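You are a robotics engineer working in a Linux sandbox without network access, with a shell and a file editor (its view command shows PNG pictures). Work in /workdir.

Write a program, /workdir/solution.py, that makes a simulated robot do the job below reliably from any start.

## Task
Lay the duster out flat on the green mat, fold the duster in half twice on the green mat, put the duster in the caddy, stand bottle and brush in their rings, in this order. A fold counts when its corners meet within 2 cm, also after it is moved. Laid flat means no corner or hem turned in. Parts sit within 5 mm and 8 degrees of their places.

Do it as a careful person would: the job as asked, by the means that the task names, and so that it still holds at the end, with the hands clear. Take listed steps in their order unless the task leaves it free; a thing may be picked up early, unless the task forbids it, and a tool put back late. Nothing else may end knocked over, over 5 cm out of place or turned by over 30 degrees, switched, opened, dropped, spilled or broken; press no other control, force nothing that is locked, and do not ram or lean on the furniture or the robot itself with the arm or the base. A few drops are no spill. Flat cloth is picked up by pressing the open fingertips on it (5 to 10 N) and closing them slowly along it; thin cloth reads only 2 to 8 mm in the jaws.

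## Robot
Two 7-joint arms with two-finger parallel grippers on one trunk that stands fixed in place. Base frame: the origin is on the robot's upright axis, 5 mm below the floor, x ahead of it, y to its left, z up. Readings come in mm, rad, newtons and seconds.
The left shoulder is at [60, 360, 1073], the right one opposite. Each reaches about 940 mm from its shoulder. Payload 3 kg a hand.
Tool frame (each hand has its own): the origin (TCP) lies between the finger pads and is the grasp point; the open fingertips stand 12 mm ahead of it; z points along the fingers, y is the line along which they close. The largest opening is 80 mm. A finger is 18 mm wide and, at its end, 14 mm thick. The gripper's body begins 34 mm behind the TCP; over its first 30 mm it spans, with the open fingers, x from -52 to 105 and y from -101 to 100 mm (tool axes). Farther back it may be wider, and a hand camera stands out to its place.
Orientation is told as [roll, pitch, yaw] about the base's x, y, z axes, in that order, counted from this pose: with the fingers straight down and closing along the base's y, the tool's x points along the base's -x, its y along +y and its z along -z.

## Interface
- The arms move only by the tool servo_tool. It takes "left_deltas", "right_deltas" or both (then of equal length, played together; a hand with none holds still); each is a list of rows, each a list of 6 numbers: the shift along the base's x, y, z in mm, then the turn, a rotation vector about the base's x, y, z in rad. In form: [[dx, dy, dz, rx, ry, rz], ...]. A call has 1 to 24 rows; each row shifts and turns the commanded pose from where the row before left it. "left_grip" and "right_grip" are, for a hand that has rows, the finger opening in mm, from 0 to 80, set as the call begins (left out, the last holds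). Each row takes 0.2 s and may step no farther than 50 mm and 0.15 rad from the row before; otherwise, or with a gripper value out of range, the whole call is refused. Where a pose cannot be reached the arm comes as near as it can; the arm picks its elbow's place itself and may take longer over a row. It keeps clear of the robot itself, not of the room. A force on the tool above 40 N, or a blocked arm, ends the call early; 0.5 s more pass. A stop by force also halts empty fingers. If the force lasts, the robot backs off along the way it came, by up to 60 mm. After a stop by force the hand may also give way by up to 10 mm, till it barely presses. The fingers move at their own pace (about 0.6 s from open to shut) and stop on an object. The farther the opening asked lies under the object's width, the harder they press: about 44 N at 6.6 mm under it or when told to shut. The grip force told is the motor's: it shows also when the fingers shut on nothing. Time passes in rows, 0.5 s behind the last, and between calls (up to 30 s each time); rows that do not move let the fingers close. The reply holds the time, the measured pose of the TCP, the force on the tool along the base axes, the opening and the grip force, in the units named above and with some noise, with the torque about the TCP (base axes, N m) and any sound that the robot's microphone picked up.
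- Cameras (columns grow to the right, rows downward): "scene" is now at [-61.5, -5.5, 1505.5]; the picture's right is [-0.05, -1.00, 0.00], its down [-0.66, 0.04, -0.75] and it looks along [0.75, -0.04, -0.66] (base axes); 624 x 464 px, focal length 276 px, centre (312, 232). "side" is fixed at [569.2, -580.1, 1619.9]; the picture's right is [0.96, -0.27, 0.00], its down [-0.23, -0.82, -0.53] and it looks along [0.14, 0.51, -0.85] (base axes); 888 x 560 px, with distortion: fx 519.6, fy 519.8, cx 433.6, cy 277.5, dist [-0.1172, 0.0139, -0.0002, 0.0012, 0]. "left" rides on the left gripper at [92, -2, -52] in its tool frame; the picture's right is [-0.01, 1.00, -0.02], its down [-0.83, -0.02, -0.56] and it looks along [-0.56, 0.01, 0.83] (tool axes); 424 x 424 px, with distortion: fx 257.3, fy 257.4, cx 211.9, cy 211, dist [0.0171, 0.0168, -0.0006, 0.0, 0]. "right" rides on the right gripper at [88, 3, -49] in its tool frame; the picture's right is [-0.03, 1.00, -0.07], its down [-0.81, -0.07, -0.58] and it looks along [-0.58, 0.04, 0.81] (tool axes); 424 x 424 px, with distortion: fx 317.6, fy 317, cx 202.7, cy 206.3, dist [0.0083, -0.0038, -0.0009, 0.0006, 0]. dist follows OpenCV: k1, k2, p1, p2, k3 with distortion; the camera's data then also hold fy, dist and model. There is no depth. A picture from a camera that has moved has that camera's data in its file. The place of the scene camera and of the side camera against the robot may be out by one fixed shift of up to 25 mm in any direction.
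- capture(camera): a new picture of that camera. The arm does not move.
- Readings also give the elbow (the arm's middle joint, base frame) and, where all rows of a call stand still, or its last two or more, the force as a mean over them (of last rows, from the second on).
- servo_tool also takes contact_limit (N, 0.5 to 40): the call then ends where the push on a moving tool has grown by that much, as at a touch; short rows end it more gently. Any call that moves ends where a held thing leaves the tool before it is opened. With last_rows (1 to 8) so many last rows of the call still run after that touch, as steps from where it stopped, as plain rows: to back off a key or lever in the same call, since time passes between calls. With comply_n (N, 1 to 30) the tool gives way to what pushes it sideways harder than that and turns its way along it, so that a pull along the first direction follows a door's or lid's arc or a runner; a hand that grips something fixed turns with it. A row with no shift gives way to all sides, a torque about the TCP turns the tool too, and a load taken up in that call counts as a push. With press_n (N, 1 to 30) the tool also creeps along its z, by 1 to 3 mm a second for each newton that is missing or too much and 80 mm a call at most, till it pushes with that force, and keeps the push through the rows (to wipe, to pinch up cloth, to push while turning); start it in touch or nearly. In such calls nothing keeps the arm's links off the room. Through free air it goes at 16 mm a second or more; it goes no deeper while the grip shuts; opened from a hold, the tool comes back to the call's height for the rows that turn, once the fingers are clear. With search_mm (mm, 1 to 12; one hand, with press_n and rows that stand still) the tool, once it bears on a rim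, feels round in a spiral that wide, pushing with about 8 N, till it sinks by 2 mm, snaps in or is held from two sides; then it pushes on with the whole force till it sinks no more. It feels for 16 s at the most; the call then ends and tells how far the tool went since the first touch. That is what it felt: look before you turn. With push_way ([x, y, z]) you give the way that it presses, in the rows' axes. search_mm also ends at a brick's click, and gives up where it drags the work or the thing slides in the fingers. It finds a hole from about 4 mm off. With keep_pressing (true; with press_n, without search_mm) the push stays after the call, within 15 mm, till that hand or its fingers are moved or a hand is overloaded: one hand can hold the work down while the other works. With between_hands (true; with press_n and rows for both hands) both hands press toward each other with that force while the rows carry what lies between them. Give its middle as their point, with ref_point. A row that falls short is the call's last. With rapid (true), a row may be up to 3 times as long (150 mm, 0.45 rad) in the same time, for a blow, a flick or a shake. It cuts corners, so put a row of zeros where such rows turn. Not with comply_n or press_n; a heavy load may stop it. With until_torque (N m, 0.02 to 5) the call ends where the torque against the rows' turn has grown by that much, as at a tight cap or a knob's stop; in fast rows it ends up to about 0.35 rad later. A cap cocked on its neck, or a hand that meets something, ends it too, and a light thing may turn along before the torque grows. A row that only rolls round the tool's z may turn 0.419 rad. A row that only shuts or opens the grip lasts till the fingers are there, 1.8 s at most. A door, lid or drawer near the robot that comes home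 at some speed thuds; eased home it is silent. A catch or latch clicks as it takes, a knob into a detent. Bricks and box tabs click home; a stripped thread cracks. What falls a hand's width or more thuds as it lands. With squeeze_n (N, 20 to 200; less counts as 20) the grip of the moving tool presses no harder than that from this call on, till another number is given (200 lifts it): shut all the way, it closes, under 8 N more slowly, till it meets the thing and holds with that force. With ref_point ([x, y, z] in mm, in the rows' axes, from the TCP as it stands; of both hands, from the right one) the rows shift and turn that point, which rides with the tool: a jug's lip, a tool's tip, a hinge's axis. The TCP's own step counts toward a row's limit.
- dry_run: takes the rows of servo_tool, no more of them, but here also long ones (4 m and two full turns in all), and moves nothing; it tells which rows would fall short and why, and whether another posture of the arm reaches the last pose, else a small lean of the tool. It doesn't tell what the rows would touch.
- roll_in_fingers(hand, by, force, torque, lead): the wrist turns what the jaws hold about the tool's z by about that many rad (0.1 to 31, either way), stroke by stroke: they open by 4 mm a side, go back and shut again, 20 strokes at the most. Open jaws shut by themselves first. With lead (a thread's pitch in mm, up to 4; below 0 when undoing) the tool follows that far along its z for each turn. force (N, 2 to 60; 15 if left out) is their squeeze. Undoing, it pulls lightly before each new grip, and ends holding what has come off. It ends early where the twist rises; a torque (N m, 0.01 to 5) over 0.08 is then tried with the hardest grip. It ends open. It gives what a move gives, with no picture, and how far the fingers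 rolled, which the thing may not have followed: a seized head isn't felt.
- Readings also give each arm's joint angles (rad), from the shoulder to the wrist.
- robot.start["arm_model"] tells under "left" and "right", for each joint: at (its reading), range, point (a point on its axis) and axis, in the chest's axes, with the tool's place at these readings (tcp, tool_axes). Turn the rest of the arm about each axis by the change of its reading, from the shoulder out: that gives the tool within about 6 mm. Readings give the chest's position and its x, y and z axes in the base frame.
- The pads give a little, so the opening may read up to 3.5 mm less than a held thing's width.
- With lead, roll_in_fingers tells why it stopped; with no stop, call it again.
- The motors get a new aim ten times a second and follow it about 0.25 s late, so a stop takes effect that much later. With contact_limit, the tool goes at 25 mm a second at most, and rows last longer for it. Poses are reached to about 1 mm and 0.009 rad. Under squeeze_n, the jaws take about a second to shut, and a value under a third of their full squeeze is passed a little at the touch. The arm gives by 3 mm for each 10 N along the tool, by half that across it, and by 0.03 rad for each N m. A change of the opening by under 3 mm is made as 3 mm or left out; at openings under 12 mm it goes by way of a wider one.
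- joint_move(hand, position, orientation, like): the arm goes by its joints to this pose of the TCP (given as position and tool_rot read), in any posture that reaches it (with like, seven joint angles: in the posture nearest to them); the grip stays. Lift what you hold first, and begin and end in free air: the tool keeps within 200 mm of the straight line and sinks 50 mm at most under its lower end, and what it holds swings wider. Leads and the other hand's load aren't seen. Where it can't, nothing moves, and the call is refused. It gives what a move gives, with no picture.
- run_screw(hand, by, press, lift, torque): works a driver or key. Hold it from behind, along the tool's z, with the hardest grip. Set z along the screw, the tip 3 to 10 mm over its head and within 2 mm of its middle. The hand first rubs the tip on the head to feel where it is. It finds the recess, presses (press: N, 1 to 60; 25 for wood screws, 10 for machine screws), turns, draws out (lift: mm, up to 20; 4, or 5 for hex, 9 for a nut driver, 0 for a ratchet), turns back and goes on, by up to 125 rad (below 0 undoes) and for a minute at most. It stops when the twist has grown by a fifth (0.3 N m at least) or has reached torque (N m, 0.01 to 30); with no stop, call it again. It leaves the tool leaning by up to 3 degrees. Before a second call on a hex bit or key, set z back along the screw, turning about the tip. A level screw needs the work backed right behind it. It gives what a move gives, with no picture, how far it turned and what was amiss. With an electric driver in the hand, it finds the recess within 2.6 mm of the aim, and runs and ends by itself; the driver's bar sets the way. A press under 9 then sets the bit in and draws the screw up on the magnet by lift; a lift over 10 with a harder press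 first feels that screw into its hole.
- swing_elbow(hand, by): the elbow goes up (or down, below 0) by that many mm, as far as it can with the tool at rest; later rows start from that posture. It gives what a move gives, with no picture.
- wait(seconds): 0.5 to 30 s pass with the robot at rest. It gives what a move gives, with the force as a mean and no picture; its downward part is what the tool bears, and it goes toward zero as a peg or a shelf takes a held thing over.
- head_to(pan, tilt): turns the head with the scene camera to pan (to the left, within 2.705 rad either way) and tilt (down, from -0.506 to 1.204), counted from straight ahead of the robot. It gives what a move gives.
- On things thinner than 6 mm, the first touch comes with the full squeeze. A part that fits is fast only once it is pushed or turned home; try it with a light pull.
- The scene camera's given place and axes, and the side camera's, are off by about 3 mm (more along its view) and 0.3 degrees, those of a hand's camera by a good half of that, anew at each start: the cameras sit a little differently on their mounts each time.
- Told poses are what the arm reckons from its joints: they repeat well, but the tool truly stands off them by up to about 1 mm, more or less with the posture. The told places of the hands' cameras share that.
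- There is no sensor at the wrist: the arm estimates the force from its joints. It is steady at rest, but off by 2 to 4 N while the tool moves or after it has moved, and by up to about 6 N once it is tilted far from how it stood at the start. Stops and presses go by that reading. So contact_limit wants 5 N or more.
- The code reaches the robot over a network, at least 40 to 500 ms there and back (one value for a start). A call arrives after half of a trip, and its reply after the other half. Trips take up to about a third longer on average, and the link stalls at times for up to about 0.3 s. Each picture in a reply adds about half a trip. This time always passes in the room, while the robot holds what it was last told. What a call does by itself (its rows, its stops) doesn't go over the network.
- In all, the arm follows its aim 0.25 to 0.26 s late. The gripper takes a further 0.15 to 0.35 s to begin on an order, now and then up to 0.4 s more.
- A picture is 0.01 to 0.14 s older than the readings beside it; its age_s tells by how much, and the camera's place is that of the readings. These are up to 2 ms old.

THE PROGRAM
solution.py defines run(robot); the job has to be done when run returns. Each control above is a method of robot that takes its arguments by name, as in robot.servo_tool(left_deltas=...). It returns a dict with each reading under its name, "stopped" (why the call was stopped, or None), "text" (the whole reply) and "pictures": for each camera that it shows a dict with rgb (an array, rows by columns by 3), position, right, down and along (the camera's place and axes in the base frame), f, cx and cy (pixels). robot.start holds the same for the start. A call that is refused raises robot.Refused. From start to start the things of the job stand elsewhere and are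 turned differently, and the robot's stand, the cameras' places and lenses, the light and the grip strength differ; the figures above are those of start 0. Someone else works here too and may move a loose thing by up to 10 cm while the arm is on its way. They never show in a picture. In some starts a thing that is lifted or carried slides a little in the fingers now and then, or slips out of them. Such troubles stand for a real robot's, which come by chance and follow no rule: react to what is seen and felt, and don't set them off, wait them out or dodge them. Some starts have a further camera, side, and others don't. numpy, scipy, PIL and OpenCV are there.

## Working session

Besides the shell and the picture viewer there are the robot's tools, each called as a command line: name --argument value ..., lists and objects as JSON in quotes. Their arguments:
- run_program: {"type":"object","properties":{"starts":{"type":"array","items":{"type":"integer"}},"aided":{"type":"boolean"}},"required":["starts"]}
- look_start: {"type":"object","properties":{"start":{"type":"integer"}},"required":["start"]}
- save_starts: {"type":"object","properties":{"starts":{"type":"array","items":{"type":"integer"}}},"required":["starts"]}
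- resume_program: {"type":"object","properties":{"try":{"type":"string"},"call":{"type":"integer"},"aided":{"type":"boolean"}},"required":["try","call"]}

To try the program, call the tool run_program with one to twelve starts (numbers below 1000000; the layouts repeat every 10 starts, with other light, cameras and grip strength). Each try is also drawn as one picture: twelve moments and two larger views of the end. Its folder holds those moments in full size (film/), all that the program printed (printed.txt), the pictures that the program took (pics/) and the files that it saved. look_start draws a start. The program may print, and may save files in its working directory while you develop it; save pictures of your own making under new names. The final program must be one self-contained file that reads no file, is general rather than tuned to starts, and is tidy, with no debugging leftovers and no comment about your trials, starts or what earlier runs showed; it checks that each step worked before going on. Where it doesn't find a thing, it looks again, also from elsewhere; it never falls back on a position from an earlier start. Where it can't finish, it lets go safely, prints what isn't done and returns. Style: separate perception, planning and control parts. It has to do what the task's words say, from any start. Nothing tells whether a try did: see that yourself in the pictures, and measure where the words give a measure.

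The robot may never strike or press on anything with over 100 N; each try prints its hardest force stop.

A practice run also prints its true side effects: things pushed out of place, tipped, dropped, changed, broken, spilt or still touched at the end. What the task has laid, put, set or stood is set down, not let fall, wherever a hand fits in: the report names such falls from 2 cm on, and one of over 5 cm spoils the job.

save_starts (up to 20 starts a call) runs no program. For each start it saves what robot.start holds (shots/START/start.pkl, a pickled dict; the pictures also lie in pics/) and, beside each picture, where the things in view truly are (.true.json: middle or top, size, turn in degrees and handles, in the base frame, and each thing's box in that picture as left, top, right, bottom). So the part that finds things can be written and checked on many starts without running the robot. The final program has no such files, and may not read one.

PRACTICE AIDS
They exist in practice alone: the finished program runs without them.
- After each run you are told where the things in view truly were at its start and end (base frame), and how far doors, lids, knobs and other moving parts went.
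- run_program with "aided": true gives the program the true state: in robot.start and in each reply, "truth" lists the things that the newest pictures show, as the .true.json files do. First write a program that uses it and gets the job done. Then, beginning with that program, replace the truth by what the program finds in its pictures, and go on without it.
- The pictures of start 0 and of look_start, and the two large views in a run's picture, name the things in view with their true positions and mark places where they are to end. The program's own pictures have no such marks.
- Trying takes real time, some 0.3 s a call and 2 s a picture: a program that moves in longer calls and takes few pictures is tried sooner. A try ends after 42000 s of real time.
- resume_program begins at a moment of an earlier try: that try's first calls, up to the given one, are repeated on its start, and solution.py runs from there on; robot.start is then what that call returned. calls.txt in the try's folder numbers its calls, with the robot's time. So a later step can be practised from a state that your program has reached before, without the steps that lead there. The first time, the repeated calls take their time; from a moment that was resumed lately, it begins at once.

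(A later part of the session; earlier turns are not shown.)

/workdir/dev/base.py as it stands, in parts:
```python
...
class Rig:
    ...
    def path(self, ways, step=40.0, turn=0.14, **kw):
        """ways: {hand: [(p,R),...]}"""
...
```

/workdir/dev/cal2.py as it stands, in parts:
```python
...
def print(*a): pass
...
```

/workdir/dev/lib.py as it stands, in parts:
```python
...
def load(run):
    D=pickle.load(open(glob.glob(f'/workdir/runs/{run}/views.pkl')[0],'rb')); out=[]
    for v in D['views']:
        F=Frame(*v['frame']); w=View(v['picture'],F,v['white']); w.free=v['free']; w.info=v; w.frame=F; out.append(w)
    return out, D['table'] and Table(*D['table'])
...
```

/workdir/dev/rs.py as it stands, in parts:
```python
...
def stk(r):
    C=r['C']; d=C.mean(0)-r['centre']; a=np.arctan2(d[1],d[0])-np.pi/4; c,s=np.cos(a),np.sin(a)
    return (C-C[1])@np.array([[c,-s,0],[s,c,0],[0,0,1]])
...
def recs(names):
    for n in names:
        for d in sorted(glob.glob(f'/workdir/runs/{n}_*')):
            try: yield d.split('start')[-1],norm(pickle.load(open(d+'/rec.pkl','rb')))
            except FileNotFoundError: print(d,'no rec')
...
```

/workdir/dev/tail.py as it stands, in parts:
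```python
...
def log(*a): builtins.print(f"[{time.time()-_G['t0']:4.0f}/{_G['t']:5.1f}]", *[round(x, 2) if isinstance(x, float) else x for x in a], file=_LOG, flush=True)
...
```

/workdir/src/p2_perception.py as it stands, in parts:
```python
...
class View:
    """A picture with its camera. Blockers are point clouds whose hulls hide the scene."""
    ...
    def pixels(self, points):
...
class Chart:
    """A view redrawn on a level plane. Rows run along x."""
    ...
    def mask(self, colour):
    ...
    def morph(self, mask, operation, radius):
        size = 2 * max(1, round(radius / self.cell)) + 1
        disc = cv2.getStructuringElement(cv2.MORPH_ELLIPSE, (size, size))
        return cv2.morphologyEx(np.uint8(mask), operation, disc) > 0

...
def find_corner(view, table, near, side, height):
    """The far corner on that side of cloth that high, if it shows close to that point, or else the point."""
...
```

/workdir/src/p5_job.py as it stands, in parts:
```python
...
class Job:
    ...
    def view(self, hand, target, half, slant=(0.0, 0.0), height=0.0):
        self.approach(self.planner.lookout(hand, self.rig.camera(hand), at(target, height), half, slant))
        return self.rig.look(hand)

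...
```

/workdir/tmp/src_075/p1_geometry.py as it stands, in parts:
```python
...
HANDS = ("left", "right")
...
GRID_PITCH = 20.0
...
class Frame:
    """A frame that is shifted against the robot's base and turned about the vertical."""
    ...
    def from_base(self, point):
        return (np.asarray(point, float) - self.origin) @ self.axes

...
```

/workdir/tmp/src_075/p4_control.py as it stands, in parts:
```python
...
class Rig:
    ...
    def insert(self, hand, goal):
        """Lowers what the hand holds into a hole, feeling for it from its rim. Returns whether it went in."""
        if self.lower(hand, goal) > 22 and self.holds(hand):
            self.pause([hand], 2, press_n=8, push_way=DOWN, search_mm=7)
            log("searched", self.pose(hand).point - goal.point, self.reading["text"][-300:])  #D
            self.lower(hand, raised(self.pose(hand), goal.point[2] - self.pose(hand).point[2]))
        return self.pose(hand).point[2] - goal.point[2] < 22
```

View /workdir/tmp/a.png

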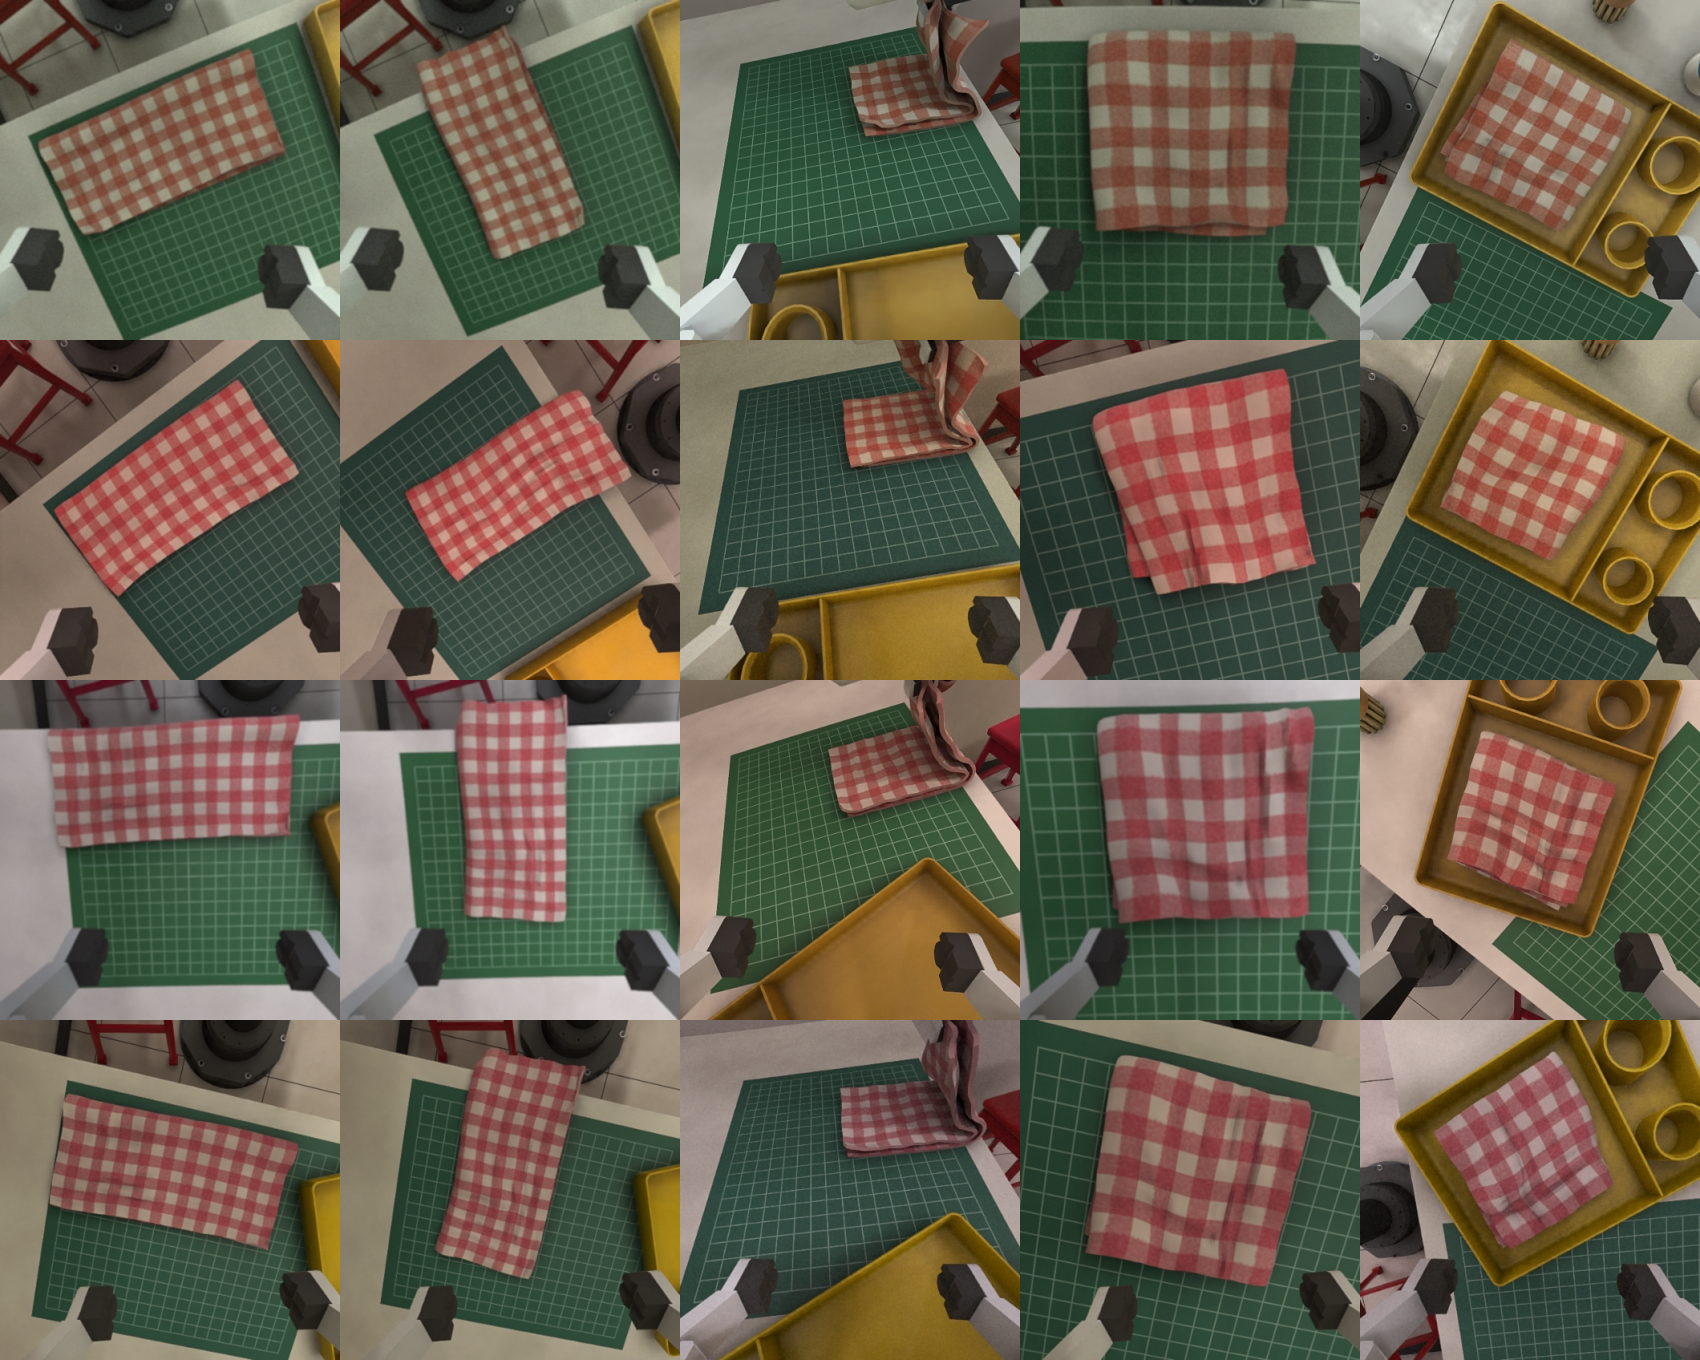

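```bash
cd /workdir && cat dev/rs.py; echo ------; cat dev/cal1.py; echo ------; cat dev/cal2.py; echo -----; cat dev/dec18.py; echo ----; cat dev/lib.py | head -30
```

```text
import sys,glob,pickle,numpy as np
from scipy.spatial.distance import cdist
np.set_printoptions(precision=1,suppress=True,linewidth=200,legacy='1.25')
def I(v): return ','.join(f'{x:+.0f}' for x in np.ravel(v))
def stk(r):
    C=r['C']; d=C.mean(0)-r['centre']; a=np.arctan2(d[1],d[0])-np.pi/4; c,s=np.cos(a),np.sin(a)
    return (C-C[1])@np.array([[c,-s,0],[s,c,0],[0,0,1]])
def S(r):
    D=stk(r); return ' '.join(I(D[i,:2]) for i in (0,3,2))+f" ={cdist(D[:,:2],D[:,:2]).max():.0f}/{cdist(D,D).max():.0f}"
def J(r,h):
    p,A=r['pose'][h]; n=A[:,1]*np.sign(A[0,1]); return f"{h[0]} z{p[2]:.0f} d{np.arctan2(np.hypot(*n[:2]),n[2]):.1f} s{np.arcsin(np.cross([0,0,1],n)@A[:,2]/np.hypot(*n[:2])):+.1f}"
def norm(R):
    if 'flat' in R:
        C=R['flat']['C'][:,:2]; o=[int((C@d).argmax()) for d in ((-1,-1),(1,-1),(1,1),(-1,1))]
        for r in R.values():
            if r.get('C') is not None: r['C']=r['C'][o]
    return R
def recs(names):
    for n in names:
        for d in sorted(glob.glob(f'/workdir/runs/{n}_*')):
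            try: yield d.split('start')[-1],norm(pickle.load(open(d+'/rec.pkl','rb')))
            except FileNotFoundError: print(d,'no rec')
if __name__=='__main__':
    R=list(recs([a for a in sys.argv[1:] if a[0]!='-'])); Q='-q' in sys.argv; P=(lambda *a:None) if Q else print
    print('fold1'); T=[]
    for s,r in R:
        if 'fold1' not in r: print(s,'-'); continue
        o=[]; row=[]
        for k,(h,n,f) in enumerate((('right',0,1),('left',3,2))):
            p=r['release1']['pose'][h][0]; C=r['fold1']['C']; row+=[*(C[n]-C[f])]
            o.append(f"{J(r['release1'],h)} hem{r['miss1']['hems'][k]:.0f} miss {I(r['miss1']['misses'][k])} l{r['release1']['C'][n,2]-p[2]:.0f} t-x {C[n,0]-p[0]:.0f} gap {I(C[n]-C[f])}")
        P(s,' | '.join(o)); T.append(row)
    print('mean',np.mean(T,0),'sd',np.std(T,0)); print('fold2'); T=[]
    for s,r in R:
        if 'fold2' not in r: print(s,'-'); continue
        h=r['release2']['hands'][0]; p=r['release2']['pose'][h][0]; C=r['fold2']['C']; T.append(stk(r['fold2'])[[0,3,2],:2].ravel())
        P(s,J(r['release2'],h),f"w{r['scoop2']['w'][h]} err{I(r['edge2']['err'][0])} yaw{r['edge2']['yaw']:+.2f} miss",I(r['miss2']['misses'][0]),'held',I(r['release2']['C'][3]-p),I(r['release2']['C'][2]-p),'t-x',I((C[3]-p)[:2]),'|',S(r['fold2']))
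    print('mean',np.mean(T,0),'sd',np.std(T,0)); print('stow'); T=[]; U=[]
    for s,r in R:
        if 'bay' not in r: print(s,'-'); continue
        h=r['release4']['hands'][0]; T.append(stk(r['bay'])[[0,3,2],:2].ravel()); U.append(T[-1]-stk(r['fold2'])[[0,3,2],:2].ravel())
        P(s,J(r['release4'],h),f"w{r['scoop4']['w'][h]} edge",S(r['edge4']),'| bay',S(r['bay']),'off',I(r['bay']['off']),f"{r['bay']['yaw']:+.2f}")
    print('mean',np.mean(T,0),'sd',np.std(T,0)); print('change',np.mean(U,0),'sd',np.std(U,0))
------
import os,sys,glob,pickle,time,builtins; os.chdir('/workdir/tmp')
exec(open('/workdir/src/p1_geometry.py').read()+open('/workdir/src/p2_perception.py').read())
np.set_printoptions(precision=1,suppress=True,linewidth=220,legacy='1.25')
P=builtins.print
def print(*a): pass
def fingers(p,R,w=80):
    return [p+np.vstack([box_points([-13,13],[s*(w/2-3),s*(w/2+19)],[-12,15]),box_points([-13,13],[s*(w/2+5),s*(w/2+50)],[-45])])@R.T for s in (1,-1)]
S=[]
for d in sorted(glob.glob('/workdir/runs/020_*')):
    D=pickle.load(open(d+'/data.pkl','rb')); T=D['truth']; m=T['green mat_top']
    F=Frame(m['top'],np.radians(m['yaw']+90)); W=table_white(D['caddy'][0]['rgb'])
    V={k:View(D[k][0],F,W,[F.from_base(x) for x in fingers(*D[k][1])]) for k in ('caddy','things','bottle','brush')}
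    S.append((d[-2:],F,T,V))
# cap
for n,F,T,V in S:
    t=F.from_base(T['shelf cleaner bottle']['centre'])[:2]
    data=[]
    for k in ('things','bottle','brush'):
        ch=Chart(V[k],t,70.,130.,0.7); b=ch.outlines(ch.morph(ch.mask('blue'),cv2.MORPH_OPEN,3),300)
        b=[x for x in b if length(x.mean(0)-t)<20]
        if b: data.append((ch,b[0][ch.in_sight(b[0])]))
    def mis(g):
        hs=np.linspace(g[2],g[3],24); rs=np.linspace(g[4],g[5],24)
        return np.concatenate([(length(p[:,None]-ch.drawn(g[:2],hs[:,None]))-rs*ch.scale(hs)).min(1) for ch,p in data])
    f=least_squares(mis,[*t,119,142,15,14.5],loss='cauchy')
    P(n,len(data),f.x[:2]-t,f.x[2:],np.abs(f.fun).mean().round(2), 'foot', T['shelf cleaner bottle']['foot_top_z'][0]-F.origin[2], T['caddy']['foot_top_z'][0]-F.origin[2])
for rim in (28,32,35,38):
  for ring in ((34,) if rim==28 else (38,) if rim==32 else (40,) if rim==35 else (44,)):
    CADDY_RIM=rim; RING_HEIGHT=ring; E=[];Rr=[]
    for n,F,T,V in S:
        tc=F.from_base(T['caddy']['centre'])[:2]; ty=np.radians(T['caddy']['yaw']+90)-F.yaw
        cd=find_caddy(V['caddy'],tc); E.append(cd.centre-tc)
        r=[]
        for k in ('caddy','things','brush'):
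            ch=Chart(V[k],tc,200.,ring,0.7)
            r.append([spin(find_ring(ch,tc+spin((100,y),ty))[0].centre-tc,-ty) for y in (50,-50)])
        Rr.append(r)
    P('rim',rim,np.mean(E,0),np.std(E,0),'ring',ring,np.median(Rr,0).reshape(3,4).tolist().__repr__()[:0],np.median(Rr,0).reshape(-1),np.std(Rr,0).reshape(-1))
------
import os,sys,glob,pickle,time,builtins; os.chdir('/workdir/tmp')
exec(open('/workdir/src/p1_geometry.py').read()+open('/workdir/src/p2_perception.py').read())
np.set_printoptions(precision=1,suppress=True,linewidth=220,legacy='1.25')
P=builtins.print
def print(*a): pass
def fingers(p,R,w=80):
    return [p+np.vstack([box_points([-13,13],[s*(w/2-3),s*(w/2+19)],[-12,15]),box_points([-13,13],[s*(w/2+5),s*(w/2+50)],[-45])])@R.T for s in (1,-1)]
S=[]
for d in sorted(glob.glob('/workdir/runs/020_*')):
    D=pickle.load(open(d+'/data.pkl','rb')); T=D['truth']; m=T['green mat_top']
    F=Frame(m['top'],np.radians(m['yaw']+90)); W=table_white(D['caddy'][0]['rgb'])
    V={k:View(D[k][0],F,W,[F.from_base(x) for x in fingers(*D[k][1])]) for k in ('caddy','things','bottle','brush')}
    S.append((d[-2:],F,T,V))

# caddy: joint fit of centre, yaw, rim height, half sizes, foot inset
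for n,F,T,V in S:
    tc=F.from_base(T['caddy']['centre'])[:2]; ty=np.radians(T['caddy']['yaw']+90)-F.yaw
    data=[]
    for k in ('caddy','things','brush','bottle'):
        ch=Chart(V[k],tc,260.,35.); b=ch.outlines(ch.morph(ch.mask('yellow'),cv2.MORPH_CLOSE,2),8000)
        if b: data.append((ch,b[0][ch.in_sight(b[0])][::2]))
    def mis(g):
        out=[]
        for ch,b in data:
            pts,eye=(spin(p-g[:2],-g[2]) for p in (b,ch.view.eye[:2]))
            d=[]
            for t in np.linspace(0,1,5):
                s=ch.scale(g[3]*t); q=np.abs(eye+(pts-eye)/s)-(g[4:6]-(1-t)*g[6]); d.append(q.max(1))
            out.append(np.min(d,0))
        return np.concatenate(out)
    f=least_squares(mis,[*tc,ty,35,145,105,2],loss='cauchy',x_scale=[1,1,.01,1,1,1,1])
    rs=[]
    for y in (50,-50):
        best=[]
        for h in np.arange(30,47,1.):
            c=[find_ring(Chart(V[k],tc+spin((100,y),ty),60.,h,0.7),tc+spin((100,y),ty)) for k in ('caddy','things','brush')]
            cs=np.array([r.centre for r,q in c]); best.append((np.std(cs,0).sum().round(1),h,*spin(cs.mean(0)-f.x[:2],-f.x[2]),c[0][0].radius))
        rs.append(np.array(min(best)))
    P(n,len(data),f.x[:2]-tc,np.degrees(f.x[2]-ty).round(1),f.x[3:],np.median(np.abs(f.fun)).round(2),*rs)
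-----
import sys; sys.path.insert(0,'/workdir/dev')
from rs import *
import re
np.set_printoptions(precision=2)
for k,(h,n,f) in enumerate((('right',0,1),('left',3,2))):
    T=[]
    for run in sys.argv[1:]:
        g={'np':np}; exec([l for l in open(glob.glob(f'/workdir/runs/{run}_*')[0]+'/solution.py') if l.startswith('SHEET_LAPS')][0],g)
        for s,r in recs([run]):
            if 'fold1' not in r: continue
            m=r['miss1']['misses']; gap=r['fold1']['C'][n]-r['fold1']['C'][f]; e=r['edge2']['C']; ge=e[n]-e[f]
            T.append([int(run),m[k,0],m[1-k,0],float(J(r['release1'],h).split()[2][1:])-1.9,g['SHEET_GAINS'][0]*m[k,0]+g['SHEET_LAPS'][h][0]-gap[0],*gap,ge[1]])
    T=np.array(T); X=np.c_[T[:,1:4],np.ones(len(T))]; b=np.linalg.lstsq(X,T[:,4],rcond=None)[0]; res=T[:,4]-X@b
    print(h,'ideal ~ own,other,dip,1',b,'sd',res.std().round(2),'mean miss',T[:,1].mean().round(1),'mean dip',T[:,3].mean().round(2))
    for run in sys.argv[1:]: w=T[:,0]==int(run); print('  ',run,'res',res[w].mean().round(1),'gap,edge',T[w,5:].mean(0),T[w,5:].std(0))
----
import os,sys,glob,pickle,time,builtins; os.chdir('/workdir/tmp')
exec("".join(open(f).read()+"\n" for f in sorted(glob.glob('/workdir/src/p*.py'))))
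np.set_printoptions(precision=2,suppress=True,linewidth=220,legacy='1.25')
def log(*a):
    if '-v' in sys.argv: print('   ',*a)
def show(*a): pass
def load(run):
    D=pickle.load(open(glob.glob(f'/workdir/runs/{run}/views.pkl')[0],'rb')); out=[]
    for v in D['views']:
        F=Frame(*v['frame']); w=View(v['picture'],F,v['white']); w.free=v['free']; w.info=v; w.frame=F; out.append(w)
    return out, D['table'] and Table(*D['table'])
import json
def world(s):
    S=pickle.load(open(f'/workdir/shots/{s}/start.pkl','rb')); T={}
    for f in glob.glob(f'/workdir/shots/{s}/pics/*.true.json'):
        t=json.load(open(f))
        for x in (t.get('things',t) if isinstance(t,dict) else t): T[x['name']+('_top' if 'top' in x else '')]=x
    m=T['green mat_top']; F=Frame(m['top'],np.radians(m['yaw']+90))
    P=Planner({h:Arm(S['arm_model'][h],S['chest position'],F) for h in HANDS},-210.)
    c=F.from_base(T['caddy']['centre'])[:2]; y=np.radians(T['caddy']['yaw']+90)-F.yaw
    C=Caddy(c,y,c-BAY_OFFSET*towards(y),[Ring(c+spin(RING_OFFSET*(1,k),y),r) for k,r in((1,30),(-1,26))]); P.note_caddy(C)
    parts={p:F.from_base(T[n]['centre'])[:2] for p,n in((BOTTLE,'shelf cleaner bottle'),(BRUSH,'round shelf brush'))}
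    for p in parts: P.note_part(p,parts[p])
    return P,C,parts,F
def jaws(plan):
    z=plan.poses[0].axes[:,2]; e=plan.poses[-1].axes[:,2]
    return f"{plan.hand[0]} sk{np.arcsin(z[1]):+.1f} cam{'L' if plan.poses[0].axes[1,0]>0 else 'R'} dip{np.arctan2(-e[2],e[0]):.1f}"
```

```bash
cd /workdir && cat > dev/dec19.py <<'EOF'
import sys; sys.path.insert(0,'/workdir/dev')
from lib import *
from rs import recs,stk,I
T=[]
for run in sys.argv[1:]:
  for s,r in recs([run]):
    if 'fold2' not in r: continue
    V,table=load(f'{run}_start{s}'); v=V[-1]; m=v.info['truth']['green mat_top']; d=-v.frame.from_base(m['top'])
    F=r['fold1']['C']; M=r['miss1']; M2=r['miss2']
    row=[*d,table.edge,*table.mat_half,M['seen']['right'][0]-M['C'][1,0],M['seen']['left'][0]-M['C'][2,0],F[0,0]-F[1,0],F[3,0]-F[2,0],*(M2['seen']['left']-M2['C'][[0,1],:2].mean(0)),*stk(r['fold2'])[[3,2],:2].mean(0)-stk(r['fold2'])[0,:2]/2]
    T.append(row); print(s,np.round(row,1))
T=np.array(T); print(T.mean(0)); print(T.std(0)); print(np.corrcoef(T.T)[:6].round(2))
EOF
python dev/dec19.py 086 093 069
```

```text
250 [  -0.4    0.5    0.1 -209.1  179.   210.5    5.3    6.5    2.5   -1.8   -2.7    1.5    4.9   -1.3]
251 [   3.1    0.4    0.7 -210.9  180.5  211.    10.     4.8    4.2    3.1   -4.1   -1.1    2.9    2. ]
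252 [   2.5    1.1    0.3 -208.5  178.   209.     6.8    7.9    4.7    2.5   -2.7    2.    11.6    5.1]
253 [  -3.8    4.    -0.2 -209.1  179.   209.5    1.2    3.6   -1.6   -3.3   -2.1   10.2    8.9    4.6]
254 [   0.9   -1.4   -0.6 -209.7  180.5  210.5    6.6    4.5    0.4   -3.2   -2.7    1.1    4.2    5.3]
255 [   0.9    2.4    0.7 -208.4  179.   207.5    6.     5.6    7.8   10.8   -1.5   -0.1    6.     0.6]
256 [  -0.6   -0.3    0.5 -209.8  180.   210.     5.6    3.5    6.1   -3.9   -4.2    0.7    2.3    3.6]
257 [  -0.2   -1.    -0.  -208.4  178.5  209.     5.2    4.2    1.4    0.4   -3.2   -0.1    0.6    8. ]
258 [   4.5   -2.4    0.9 -209.4  179.   208.7    8.2    8.7   12.5    5.7    4.8   -1.9   22.8    3.4]
259 [  -0.7    2.9    0.4 -208.8  179.5  211.5    4.4    4.     7.    -1.4   -2.8    4.8   10.4    6.4]
260 [   0.3    0.9    0.5 -209.9  179.   209.     3.9    3.9    2.7   -0.6   -1.     1.     3.9    5.2]
261 [   1.3    1.     0.9 -209.7  179.5  209.5    7.6    4.2    4.6   -0.9   -1.6    1.8    2.1    6.7]
262 [  -0.7   -0.9   -0.  -210.3  178.5  208.5    5.1    2.5   -1.8   -5.5   -1.9    2.1    6.     0.5]
263 [  -1.2    0.9   -0.  -210.7  180.   210.5    5.7    3.2    2.1   -3.9   -2.2    2.2    0.1    2.5]
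264 [   1.1    0.1    0.1 -210.1  182.   211.     5.     5.3    2.3   -0.2    0.7    2.7    1.8    5.3]
265 [  -3.6    1.4    0.7 -210.6  180.   210.     2.2    2.3   -4.1   -3.2   -0.8    6.6    7.1   -2.2]
266 [   1.    -1.5    0.5 -208.9  178.5  208.5    6.6    7.4   10.     4.     1.8   -1.1   12.     1. ]
267 [   1.    -0.2   -0.8 -209.8  180.   210.     5.7    5.    10.4    0.4   -0.3   -2.8    2.9   -1.3]
268 [   3.1    1.8   -0.1 -209.3  179.   210.     6.4    9.2    8.2    6.3   -0.3   -1.2    6.2   -3.6]
269 [  -1.1   -0.7    0.3 -208.8  181.   210.5    5.2    3.8    4.9   -2.9   -1.9   -1.7   10.8   -0.3]
207 [  -1.5    1.3   -0.5 -209.3  179.   209.     3.     2.9    2.9    1.4   -5.9    0.2    1.    -0.6]
222 [   1.    -0.2    0.7 -209.4  179.5  209.5    5.3    5.    -0.6    2.6   -2.8    3.2    3.1    4.8]
226 [  -0.     1.5    0.6 -211.1  184.   210.5    5.8    3.9   -2.     1.    -3.     4.6    5.4    7.1]
230 [   0.8    1.4   -0.  -209.1  182.   209.     7.2    3.9    2.3   -1.    -2.8    0.6    4.3   -7.5]
231 [   0.3   -0.1    1.3 -210.3  180.5  210.     4.     4.     6.     4.    -3.5   -1.1    2.1    0.6]
233 [  -1.5   -1.8   -0.  -209.2  180.5  211.     3.8    0.1    0.5   -4.4   -5.3    2.1    0.2    4.6]
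234 [   1.2   -0.3    0.4 -209.7  179.5  209.     5.5    5.5   -1.2    1.4   -0.6    3.3    9.8    9. ]
235 [   2.4   -0.8    0.6 -210.6  180.5  211.     4.9    5.7    1.9    1.9   -2.9    0.4   -2.     1.5]
238 [   3.2   -1.2   -0.  -211.1  180.   211.5   10.5    7.6    0.6    3.6   -2.6    0.6    0.2    3. ]
239 [  -0.1    2.9    0.2 -209.9  180.   210.     5.5    4.8   -0.3   -1.3   -3.     6.4    4.9    1. ]
[   0.4    0.4    0.3 -209.7  179.9  209.8    5.6    4.8    3.1    0.4   -2.     1.6    5.2    2.5]
[1.8 1.5 0.5 0.8 1.2 1.  1.9 1.9 4.  3.6 2.  2.8 4.9 3.6]
[[ 1.  -0.4  0.2 -0.1 -0.  -0.   0.8  0.8  0.5  0.7  0.4 -0.6  0.2  0. ]
 [-0.4  1.  -0.   0.1  0.  -0.1 -0.3 -0.1 -0.2  0.  -0.2  0.6 -0.  -0.1]
 [ 0.2 -0.   1.  -0.1  0.1 -0.1  0.1  0.1  0.1  0.3  0.2 -0.   0.2  0.2]
 [-0.1  0.1 -0.1  1.  -0.5 -0.5 -0.2  0.1  0.4  0.1  0.1 -0.1  0.4 -0. ]
 [-0.   0.   0.1 -0.5  1.   0.5  0.1 -0.3 -0.3 -0.2 -0.2  0.1 -0.3 -0. ]
 [-0.  -0.1 -0.1 -0.5  0.5  1.   0.1 -0.1 -0.2 -0.3 -0.3  0.1 -0.4  0.1]]
```

```bash
cd /workdir && cat > dev/cal3.py <<'EOF'
import sys,copy; sys.path.insert(0,'/workdir/dev')
from lib import *
from rs import recs,stk,I
def grid_marks(view, mat_half):
    chart = Chart(view, (0, 0), np.array([160.0, 200.0]), 0.0)
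    bare = chart.morph(chart.morph(chart.mask("green"), cv2.MORPH_CLOSE, 3), cv2.MORPH_ERODE, 6)
    lines = chart.light - cv2.GaussianBlur(chart.light, (0, 0), 3)
    waves = lines[..., None] * np.exp(2j * np.pi * (chart.grid - mat_half.round(-1)) / GRID_PITCH)
    bare, power, waves, spots = (layer.reshape(8, 40, 10, 40, -1).mean(axis=(1, 3)) for layer in (bare, lines ** 2, waves, chart.grid))
    clear = ((bare == 1) & (np.abs(waves) ** 2 > 0.01 * power)).all(axis=2)
    drawn = np.pad(spots[clear], ((0, 0), (0, 1)))
    return drawn - np.pad(np.angle(waves[clear]), ((0, 0), (0, 1))) * GRID_PITCH / (2 * np.pi), view.pixels(drawn)
def trimmed(view, t):
    v=copy.copy(view); v.eye=view.eye+view.axes@t[:3]; v.axes=view.axes@Rotation.from_rotvec(t[3:]).as_matrix(); return v
SG=np.array([1.7,1.7,3,.003,.003,.003])
def calibrate(sets,zs=0.5):
    def mis(g):
        out=[g]; F=Frame(g[:3]*(5,5,zs),g[3]*.01)
        for k,vs in enumerate(sets):
            for v,(pts,pix) in vs: out.append((trimmed(v,g[4+6*k:10+6*k]*SG).pixels(F.origin+pts@F.axes.T)-pix).ravel()*4/np.sqrt(len(pts)+8))
        return np.concatenate(out)
    f=least_squares(mis,np.zeros(16)); return f
if __name__=='__main__':
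  T=[]
  for run in sys.argv[1:]:
    for s,r in recs([run]):
      V,table=load(f'{run}_start{s}'); v=V[-1]; m=v.info['truth']['green mat_top']; d=v.frame.from_base(m['top'])
      sets=[]
      for h in HANDS:
          vs=[]
          for w in V:
              if w.info['camera']!=h: continue
              u=View(w.picture,v.frame,w.white); u.free=w.free; g=grid_marks(u,table.mat_half)
              if len(g[0])>5: vs.append((u,g))
          sets.append(vs)
      f=calibrate(sets,3); g=f.x; F=Frame(g[:3]*(5,5,3),g[3]*.01)
      res=[[ (trimmed(u,g[4+6*k:10+6*k]*SG).pixels(F.origin+p@F.axes.T)-x) for u,(p,x) in vs] for k,vs in enumerate(sets)]
      print(s,[len(x) for x in sets],'true',d,'err',F.origin-d,'yaw',round(np.degrees(F.yaw+v.frame.yaw)-90-m['yaw'],2),'trim',g[4:].round(1),'px mean',[np.sqrt(np.mean([e.mean(0)**2 for e in R])).round(2) for R in res],'within',[np.mean([e.std(0) for e in R]).round(2) for R in res]); T.append([*d,*(F.origin-d)])
  print(np.mean(T,0),np.std(T,0))
EOF
python dev/cal3.py 093 086
```

```text
260 [6, 31] true [-0.3 -0.9 -0.5] err [-0.6  1.7  0.4] yaw -0.28 trim [ 0.2 -0.3 -0.4 -1.5  0.3  0.1 -0.2 -0.1  0.1 -1.2  0.6 -0.6] px mean [0.31, 0.28] within [0.23, 0.28]
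261 [7, 15] true [-1.3 -1.  -0.9] err [ 0.3 -0.3  1.3] yaw 0.36 trim [ 0.8  0.9 -1.  -0.5  0.1 -0.9  0.6  0.  -0.   0.1  0.2  0.1] px mean [0.19, 0.17] within [0.24, 0.15]
262 [5, 20] true [0.7 0.9 0. ] err [-0.6  0.  -0.4] yaw -0.26 trim [ 1.5  0.5 -0.5 -0.2  0.9  0.9 -0.1 -0.1 -0.1 -0.1 -0.2  0.2] px mean [0.12, 0.17] within [0.19, 0.14]
263 [5, 12] true [ 1.2 -0.9  0. ] err [-0.6 -0.1  0.2] yaw -0.33 trim [ 0.1  0.8 -0.4  0.4  0.4 -0.3 -0.9  0.1  0.6 -0.2 -0.4  0.6] px mean [0.25, 0.18] within [0.15, 0.15]
264 [6, 14] true [-1.1 -0.1 -0.1] err [ 0.8 -0.6  0.1] yaw -0.44 trim [ 0.1  1.  -0.1  0.9  0.2  1.2 -0.2  1.5  0.2  0.2  1.   0. ] px mean [0.53, 0.56] within [0.23, 0.23]
265 [4, 20] true [ 3.6 -1.4 -0.7] err [-0.2  0.6  1.3] yaw 0.01 trim [ 0.9  0.4 -0.8  0.4  1.   0.7  0.3  0.3  0.5 -1.   1.7  0.6] px mean [0.22, 0.1] within [0.26, 0.19]
266 [5, 30] true [-1.   1.5 -0.5] err [-0.6 -0.6 -0.6] yaw -0.08 trim [-0.7 -0.7 -0.2  0.4  0.3  0.4  0.6 -0.  -0.5 -0.3  0.5  0.1] px mean [0.2, 0.23] within [0.23, 0.19]
267 [5, 12] true [-1.   0.2  0.8] err [-0.5  0.5  0.1] yaw -0.31 trim [ 0.6  0.6 -0.3 -0.2  0.   0.   0.6  0.8 -0.2 -0.3  0.1  0.9] px mean [0.17, 0.16] within [0.19, 0.15]
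268 [5, 15] true [-3.1 -1.8  0.1] err [0.3 1.9 1.2] yaw -0.09 trim [ 0.3 -0.7  1.6 -1.5 -0.6  0.7  0.1  0.9 -0.3 -0.4  1.5  1.1] px mean [0.37, 0.26] within [0.67, 0.19]
269 [6, 15] true [ 1.1  0.7 -0.3] err [ 0.1  0.9 -0.6] yaw 0.01 trim [ 0.8 -0.4  0.8 -0.5  0.5  0.4  0.8  0.6 -0.1 -0.7  0.7  0.4] px mean [0.21, 0.19] within [0.26, 0.18]
250 [5, 14] true [ 0.4 -0.5 -0.1] err [ 0.   0.6 -0.4] yaw -0.3 trim [ 0.2  1.5  0.4 -0.4  0.7 -0.9  1.   0.1 -0.2 -0.6 -0.9  0.3] px mean [0.29, 0.34] within [0.17, 0.22]
251 [7, 13] true [-3.1 -0.4 -0.7] err [ 0.3 -0.  -0.1] yaw 0.32 trim [ 1.   1.3  0.5 -0.4 -0.1  0.3  1.   0.6  1.1  0.7  0.6  0.2] px mean [0.21, 0.13] within [0.23, 0.17]
252 [6, 14] true [-2.5 -1.1 -0.3] err [-0.3  0.4  0. ] yaw -0.35 trim [ 0.3  0.   0.4  0.4  0.3  0.1  0.9  0.4 -0.7 -0.5  0.6 -0.3] px mean [0.21, 0.18] within [0.24, 0.19]
253 [5, 20] true [ 3.8 -4.   0.2] err [ 0.6 -0.1 -0.5] yaw -0.58 trim [-1.8 -0.2  0.1 -0.3  1.9 -1.6  0.8  1.6 -0.6 -1.4  0.7 -0.1] px mean [0.36, 0.19] within [0.97, 0.23]
254 [6, 13] true [-0.9  1.4  0.6] err [ 0.5 -0.6  1. ] yaw -0.49 trim [ 1.2  0.7  1.  -0.7  0.5 -0.1 -0.4  1.3 -0.9 -0.1  0.1  0.7] px mean [0.34, 0.27] within [0.22, 0.2]
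255 [6, 19] true [-0.9 -2.4 -0.7] err [0.4 1.2 1.1] yaw 0.17 trim [ 0.3  0.2 -0.4 -0.3  0.3  0.5 -0.6 -0.5 -1.5 -0.5 -0.9  0.8] px mean [0.33, 0.22] within [0.21, 0.17]
256 [6, 18] true [ 0.6  0.3 -0.5] err [-0.1 -0.3  0.4] yaw -0.16 trim [ 1.3  0.7 -1.1  0.7  0.8  0.4  0.2 -0.5  0.2 -0.2 -0.4 -1.7] px mean [0.24, 0.23] within [0.25, 0.16]
257 [5, 13] true [0.2 1.  0. ] err [-0.1  0.5  0.1] yaw -0.3 trim [ 0.8  1.5 -0.8 -0.3  0.1 -1.2 -0.4  0.6 -0.9 -0.6 -0.3  1. ] px mean [0.84, 0.4] within [1.0, 0.18]
258 [6, 14] true [-4.5  2.4 -0.9] err [1.3 0.  2. ] yaw -0.07 trim [ 0.3  0.3 -0.   0.1 -0.6 -0.7  0.6  2.1 -0.7  0.1  0.3  0.5] px mean [0.27, 0.2] within [0.21, 0.27]
259 [6, 14] true [ 0.7 -2.9 -0.4] err [-0.2  0.7 -1.8] yaw 0.07 trim [ 0.2 -0.3  0.4 -0.3  0.7 -0.8 -0.5  0.3  1.1 -0.6 -0.1 -0.3] px mean [0.34, 0.49] within [0.2, 0.19]
[-0.4 -0.4 -0.2  0.   0.3  0.2] [2.  1.6 0.4 0.5 0.7 0.9]
```

```bash
cd /workdir && cat > dev/cal4.py <<'EOF'
import sys; sys.path.insert(0,'/workdir/dev')
from cal3 import *
import re
def calibrated(run,s):
    V,table=load(f'{run}_start{s}'); v=V[-1]; fn=f'/workdir/tmp/cal_{run}_{s}.npy'
    if not os.path.exists(fn):
        sets=[]
        for h in HANDS:
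            vs=[]
            for w in V:
                if w.info['camera']!=h: continue
                u=View(w.picture,v.frame,w.white); u.free=w.free; g=grid_marks(u,table.mat_half)
                if len(g[0])>5: vs.append((u,g))
            sets.append(vs)
        np.save(fn,calibrate(sets,.5).x)
    g=np.load(fn); tr=dict(left=g[4:10]*SG,right=g[10:]*SG,scene=np.zeros(6))
    return [trimmed(w,tr[w.info['camera']]) for w in V],table,g[:3]*(5,5,.5),V
if __name__=='__main__':
  T=[]
  for run in sys.argv[1:]:
    for s,r in recs([run]):
      V,table,o,V0=calibrated(run,s); L=[l for l in open(f'/workdir/runs/{run}_start{s}/log.txt') if '] corner ' in l][-4:]
      N=[np.array(re.findall(r'-?\d+\.\d*',l.split('corner')[1]),float) for l in L]
      a,b=r['miss1']['view'],r['miss2']['view']; C1,C2=r['miss1']['C'],r['miss2']['C']; far=C2[[0,1],:2].mean(0); old=[];new=[]
      for n,i,side,h,t in zip(N,(a-2,a-1,b-2,b-1),(-1,1,1,1),(4,4,8,4),(C1[1,:2],C1[2,:2],far,far)):
          old+=[*(n[2:]-t)]; new+=[*(find_corner(V[i],table,n[:2],side,h)-t)]
      print(s,np.round(old,1),np.round(new,1)); T.append(old+new)
  T=np.array(T); print(T.mean(0).reshape(2,-1)); print(T.std(0).reshape(2,-1))
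EOF
python dev/cal4.py 093 086 069
```

```text
260 [ 3.9  1.3  3.9 -1.3  2.8  1.1 -2.7  3.1] [ 4.   0.8  3.9 -0.3  2.8  2.1 -1.7  2.6]
261 [ 7.6  1.3  4.2 -0.8  2.9  1.8 -3.6 -0.2] [ 6.6  0.8  5.2 -1.8  2.9 -0.2 -1.6 -1.2]
262 [ 5.1 -0.6  2.5 -3.6  2.3  2.1 -3.7  2.6] [ 5.1  0.4  6.  -1.1  0.8  3.1 -0.2  1.6]
263 [ 5.6 -4.3  3.2 -2.9  2.2  2.2 -4.   0.2] [ 3.7 -2.8  4.2 -2.9  2.2  0.2 -3.5 -1.8]
264 [ 5.  -0.1  5.3 -1.6  2.   2.7  0.1  2.7] [ 5.  -0.1  5.8 -2.6  1.6  1.7  0.7  1.2]
265 [ 2.2 -4.2  2.3  0.2  1.2  6.6 -1.6  3.1] [ 4.6 -5.1  6.8 -0.8  1.2  4.6  0.9  4.6]
266 [ 6.6 -2.   7.4 -2.   6.  -1.1  0.  -2.1] [ 5.1 -2.   5.9  0.5  5.   0.9 -1.5  0.4]
267 [ 5.7 -0.7  5.  -1.8  4.8 -2.9 -2.5 -4.9] [ 4.2  0.8  6.5 -1.8  4.4 -3.4 -1.  -5.4]
268 [ 6.4  1.6  9.2  1.   5.9 -1.1 -3.  -0.1] [ 5.   2.1  7.7 -1.   4.9 -2.1 -2.  -1.1]
269 [ 5.2 -1.1  3.9 -5.4  6.8 -1.7 -5.7  1.3] [ 4.2  0.4  5.3 -3.4  6.8  0.8 -3.7  1.8]
250 [ 5.3 -0.   6.4 -0.9  0.2  1.5 -2.7  6. ] [ 4.8 -0.   6.9  0.1  1.2  1.5 -0.2  1.5]
251 [ 9.9  0.6  4.7 -1.8 -0.6 -1.1 -4.1 -0.1] [ 7.   0.6  4.2 -1.8 -0.6 -0.6 -1.1 -1.6]
252 [ 6.8  2.6  7.9 -2.7  2.3  2.  -2.7 -0.5] [ 5.3  3.1  6.4 -4.2  0.8  1.  -2.2  0.5]
253 [ 1.3  0.7  3.6  2.8 -1.  10.2 -2.2  6.2] [ 3.7 -4.7  4.5 -1.2  1.6  5.7 -3.2  5.7]
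254 [ 6.6 -0.8  4.5 -1.9  1.8  1.1 -2.7  0.1] [ 7.6  0.2  6.  -1.9  1.3  1.1  0.3 -3.4]
255 [ 6.1 -2.2  5.6  1.9  8.2 -0.1 -1.5 -0.6] [ 5.  -4.7  6.1  0.4  7.2 -2.1  0.  -1.1]
256 [ 5.6 -1.2  3.5 -2.1  5.1  0.7 -4.2 -3.3] [ 5.6 -0.2  5.4 -1.6  3.1  0.2 -1.7 -0.3]
257 [ 5.2  0.3  4.2 -4.9  0.3 -0.1 -3.2  3.4] [ 5.7  1.8  5.7 -1.4 -0.2  0.4 -0.7 -0.1]
258 [ 8.3 -2.6  8.7 -3.5  7.7 -1.9  4.8 -5.9] [ 6.7 -0.1  7.8 -2.   6.2 -0.4  4.8 -6.4]
259 [ 4.5  1.6  4.  -0.5  3.5  4.8 -2.8  5.3] [ 4.4 -0.9  4.  -1.5  4.5  2.8 -1.8  5.3]
207 [ 3.  -0.9  2.9 -0.3  7.2  0.2 -5.9 -0.8] [ 4.1 -1.9  4.9 -0.8  7.3 -1.3 -2.4 -0.3]
222 [ 5.3 -1.   5.  -1.5  0.7  3.2 -2.8  3.7] [ 4.4 -0.5  5.4 -1.  -0.8  3.7 -1.8  3.2]
226 [ 5.8  0.   3.9  1.   1.9  4.6 -3.   2.6] [ 4.8 -1.   4.9 -0.5  0.9  3.1 -1.   2.6]
230 [ 7.2  1.1  3.9 -0.8  2.2  0.6 -2.8 -0.4] [ 5.7  1.6  5.9 -1.8  1.7  0.1 -0.3 -0.4]
231 [ 4.1 -0.8  4.  -1.4  3.5 -1.2 -3.5 -0.7] [ 3.6 -0.8  4.  -0.9  3.9 -0.2 -2.  -1.2]
233 [ 3.8 -6.3  0.1 -4.4  2.4  2.1 -5.3  7.6] [ 4.8 -3.8  1.6 -1.9  3.5  4.6 -4.3  3.6]
234 [ 5.5  0.6  5.5 -0.8  0.4  3.3 -0.6  2.8] [ 5.   1.6  4.5 -1.3  0.4  4.3 -1.1  3.8]
235 [ 4.9 -5.9  5.7 -1.5  7.5  0.4 -2.9  0.4] [ 4.  -4.8  6.6 -1.   5.1  1.4  0.6 -0.6]
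238 [10.5 -1.   7.7 -2.1  1.4  0.6 -2.6  2.6] [ 6.  -1.   6.1 -1.1  0.9  1.1 -0.6 -0.9]
239 [ 5.5  2.4  4.8 -2.4  1.5  6.4 -3.   2.9] [ 6.   0.9  6.3 -4.9  1.   3.9 -0.5  2.9]
[[ 5.6 -0.7  4.8 -1.5  3.1  1.6 -2.7  1.2]
 [ 5.  -0.7  5.5 -1.5  2.7  1.3 -1.1  0.5]]
[[1.9 2.2 1.9 1.8 2.6 2.8 1.9 3.1]
 [1.  2.2 1.3 1.2 2.3 2.2 1.7 2.8]]
```

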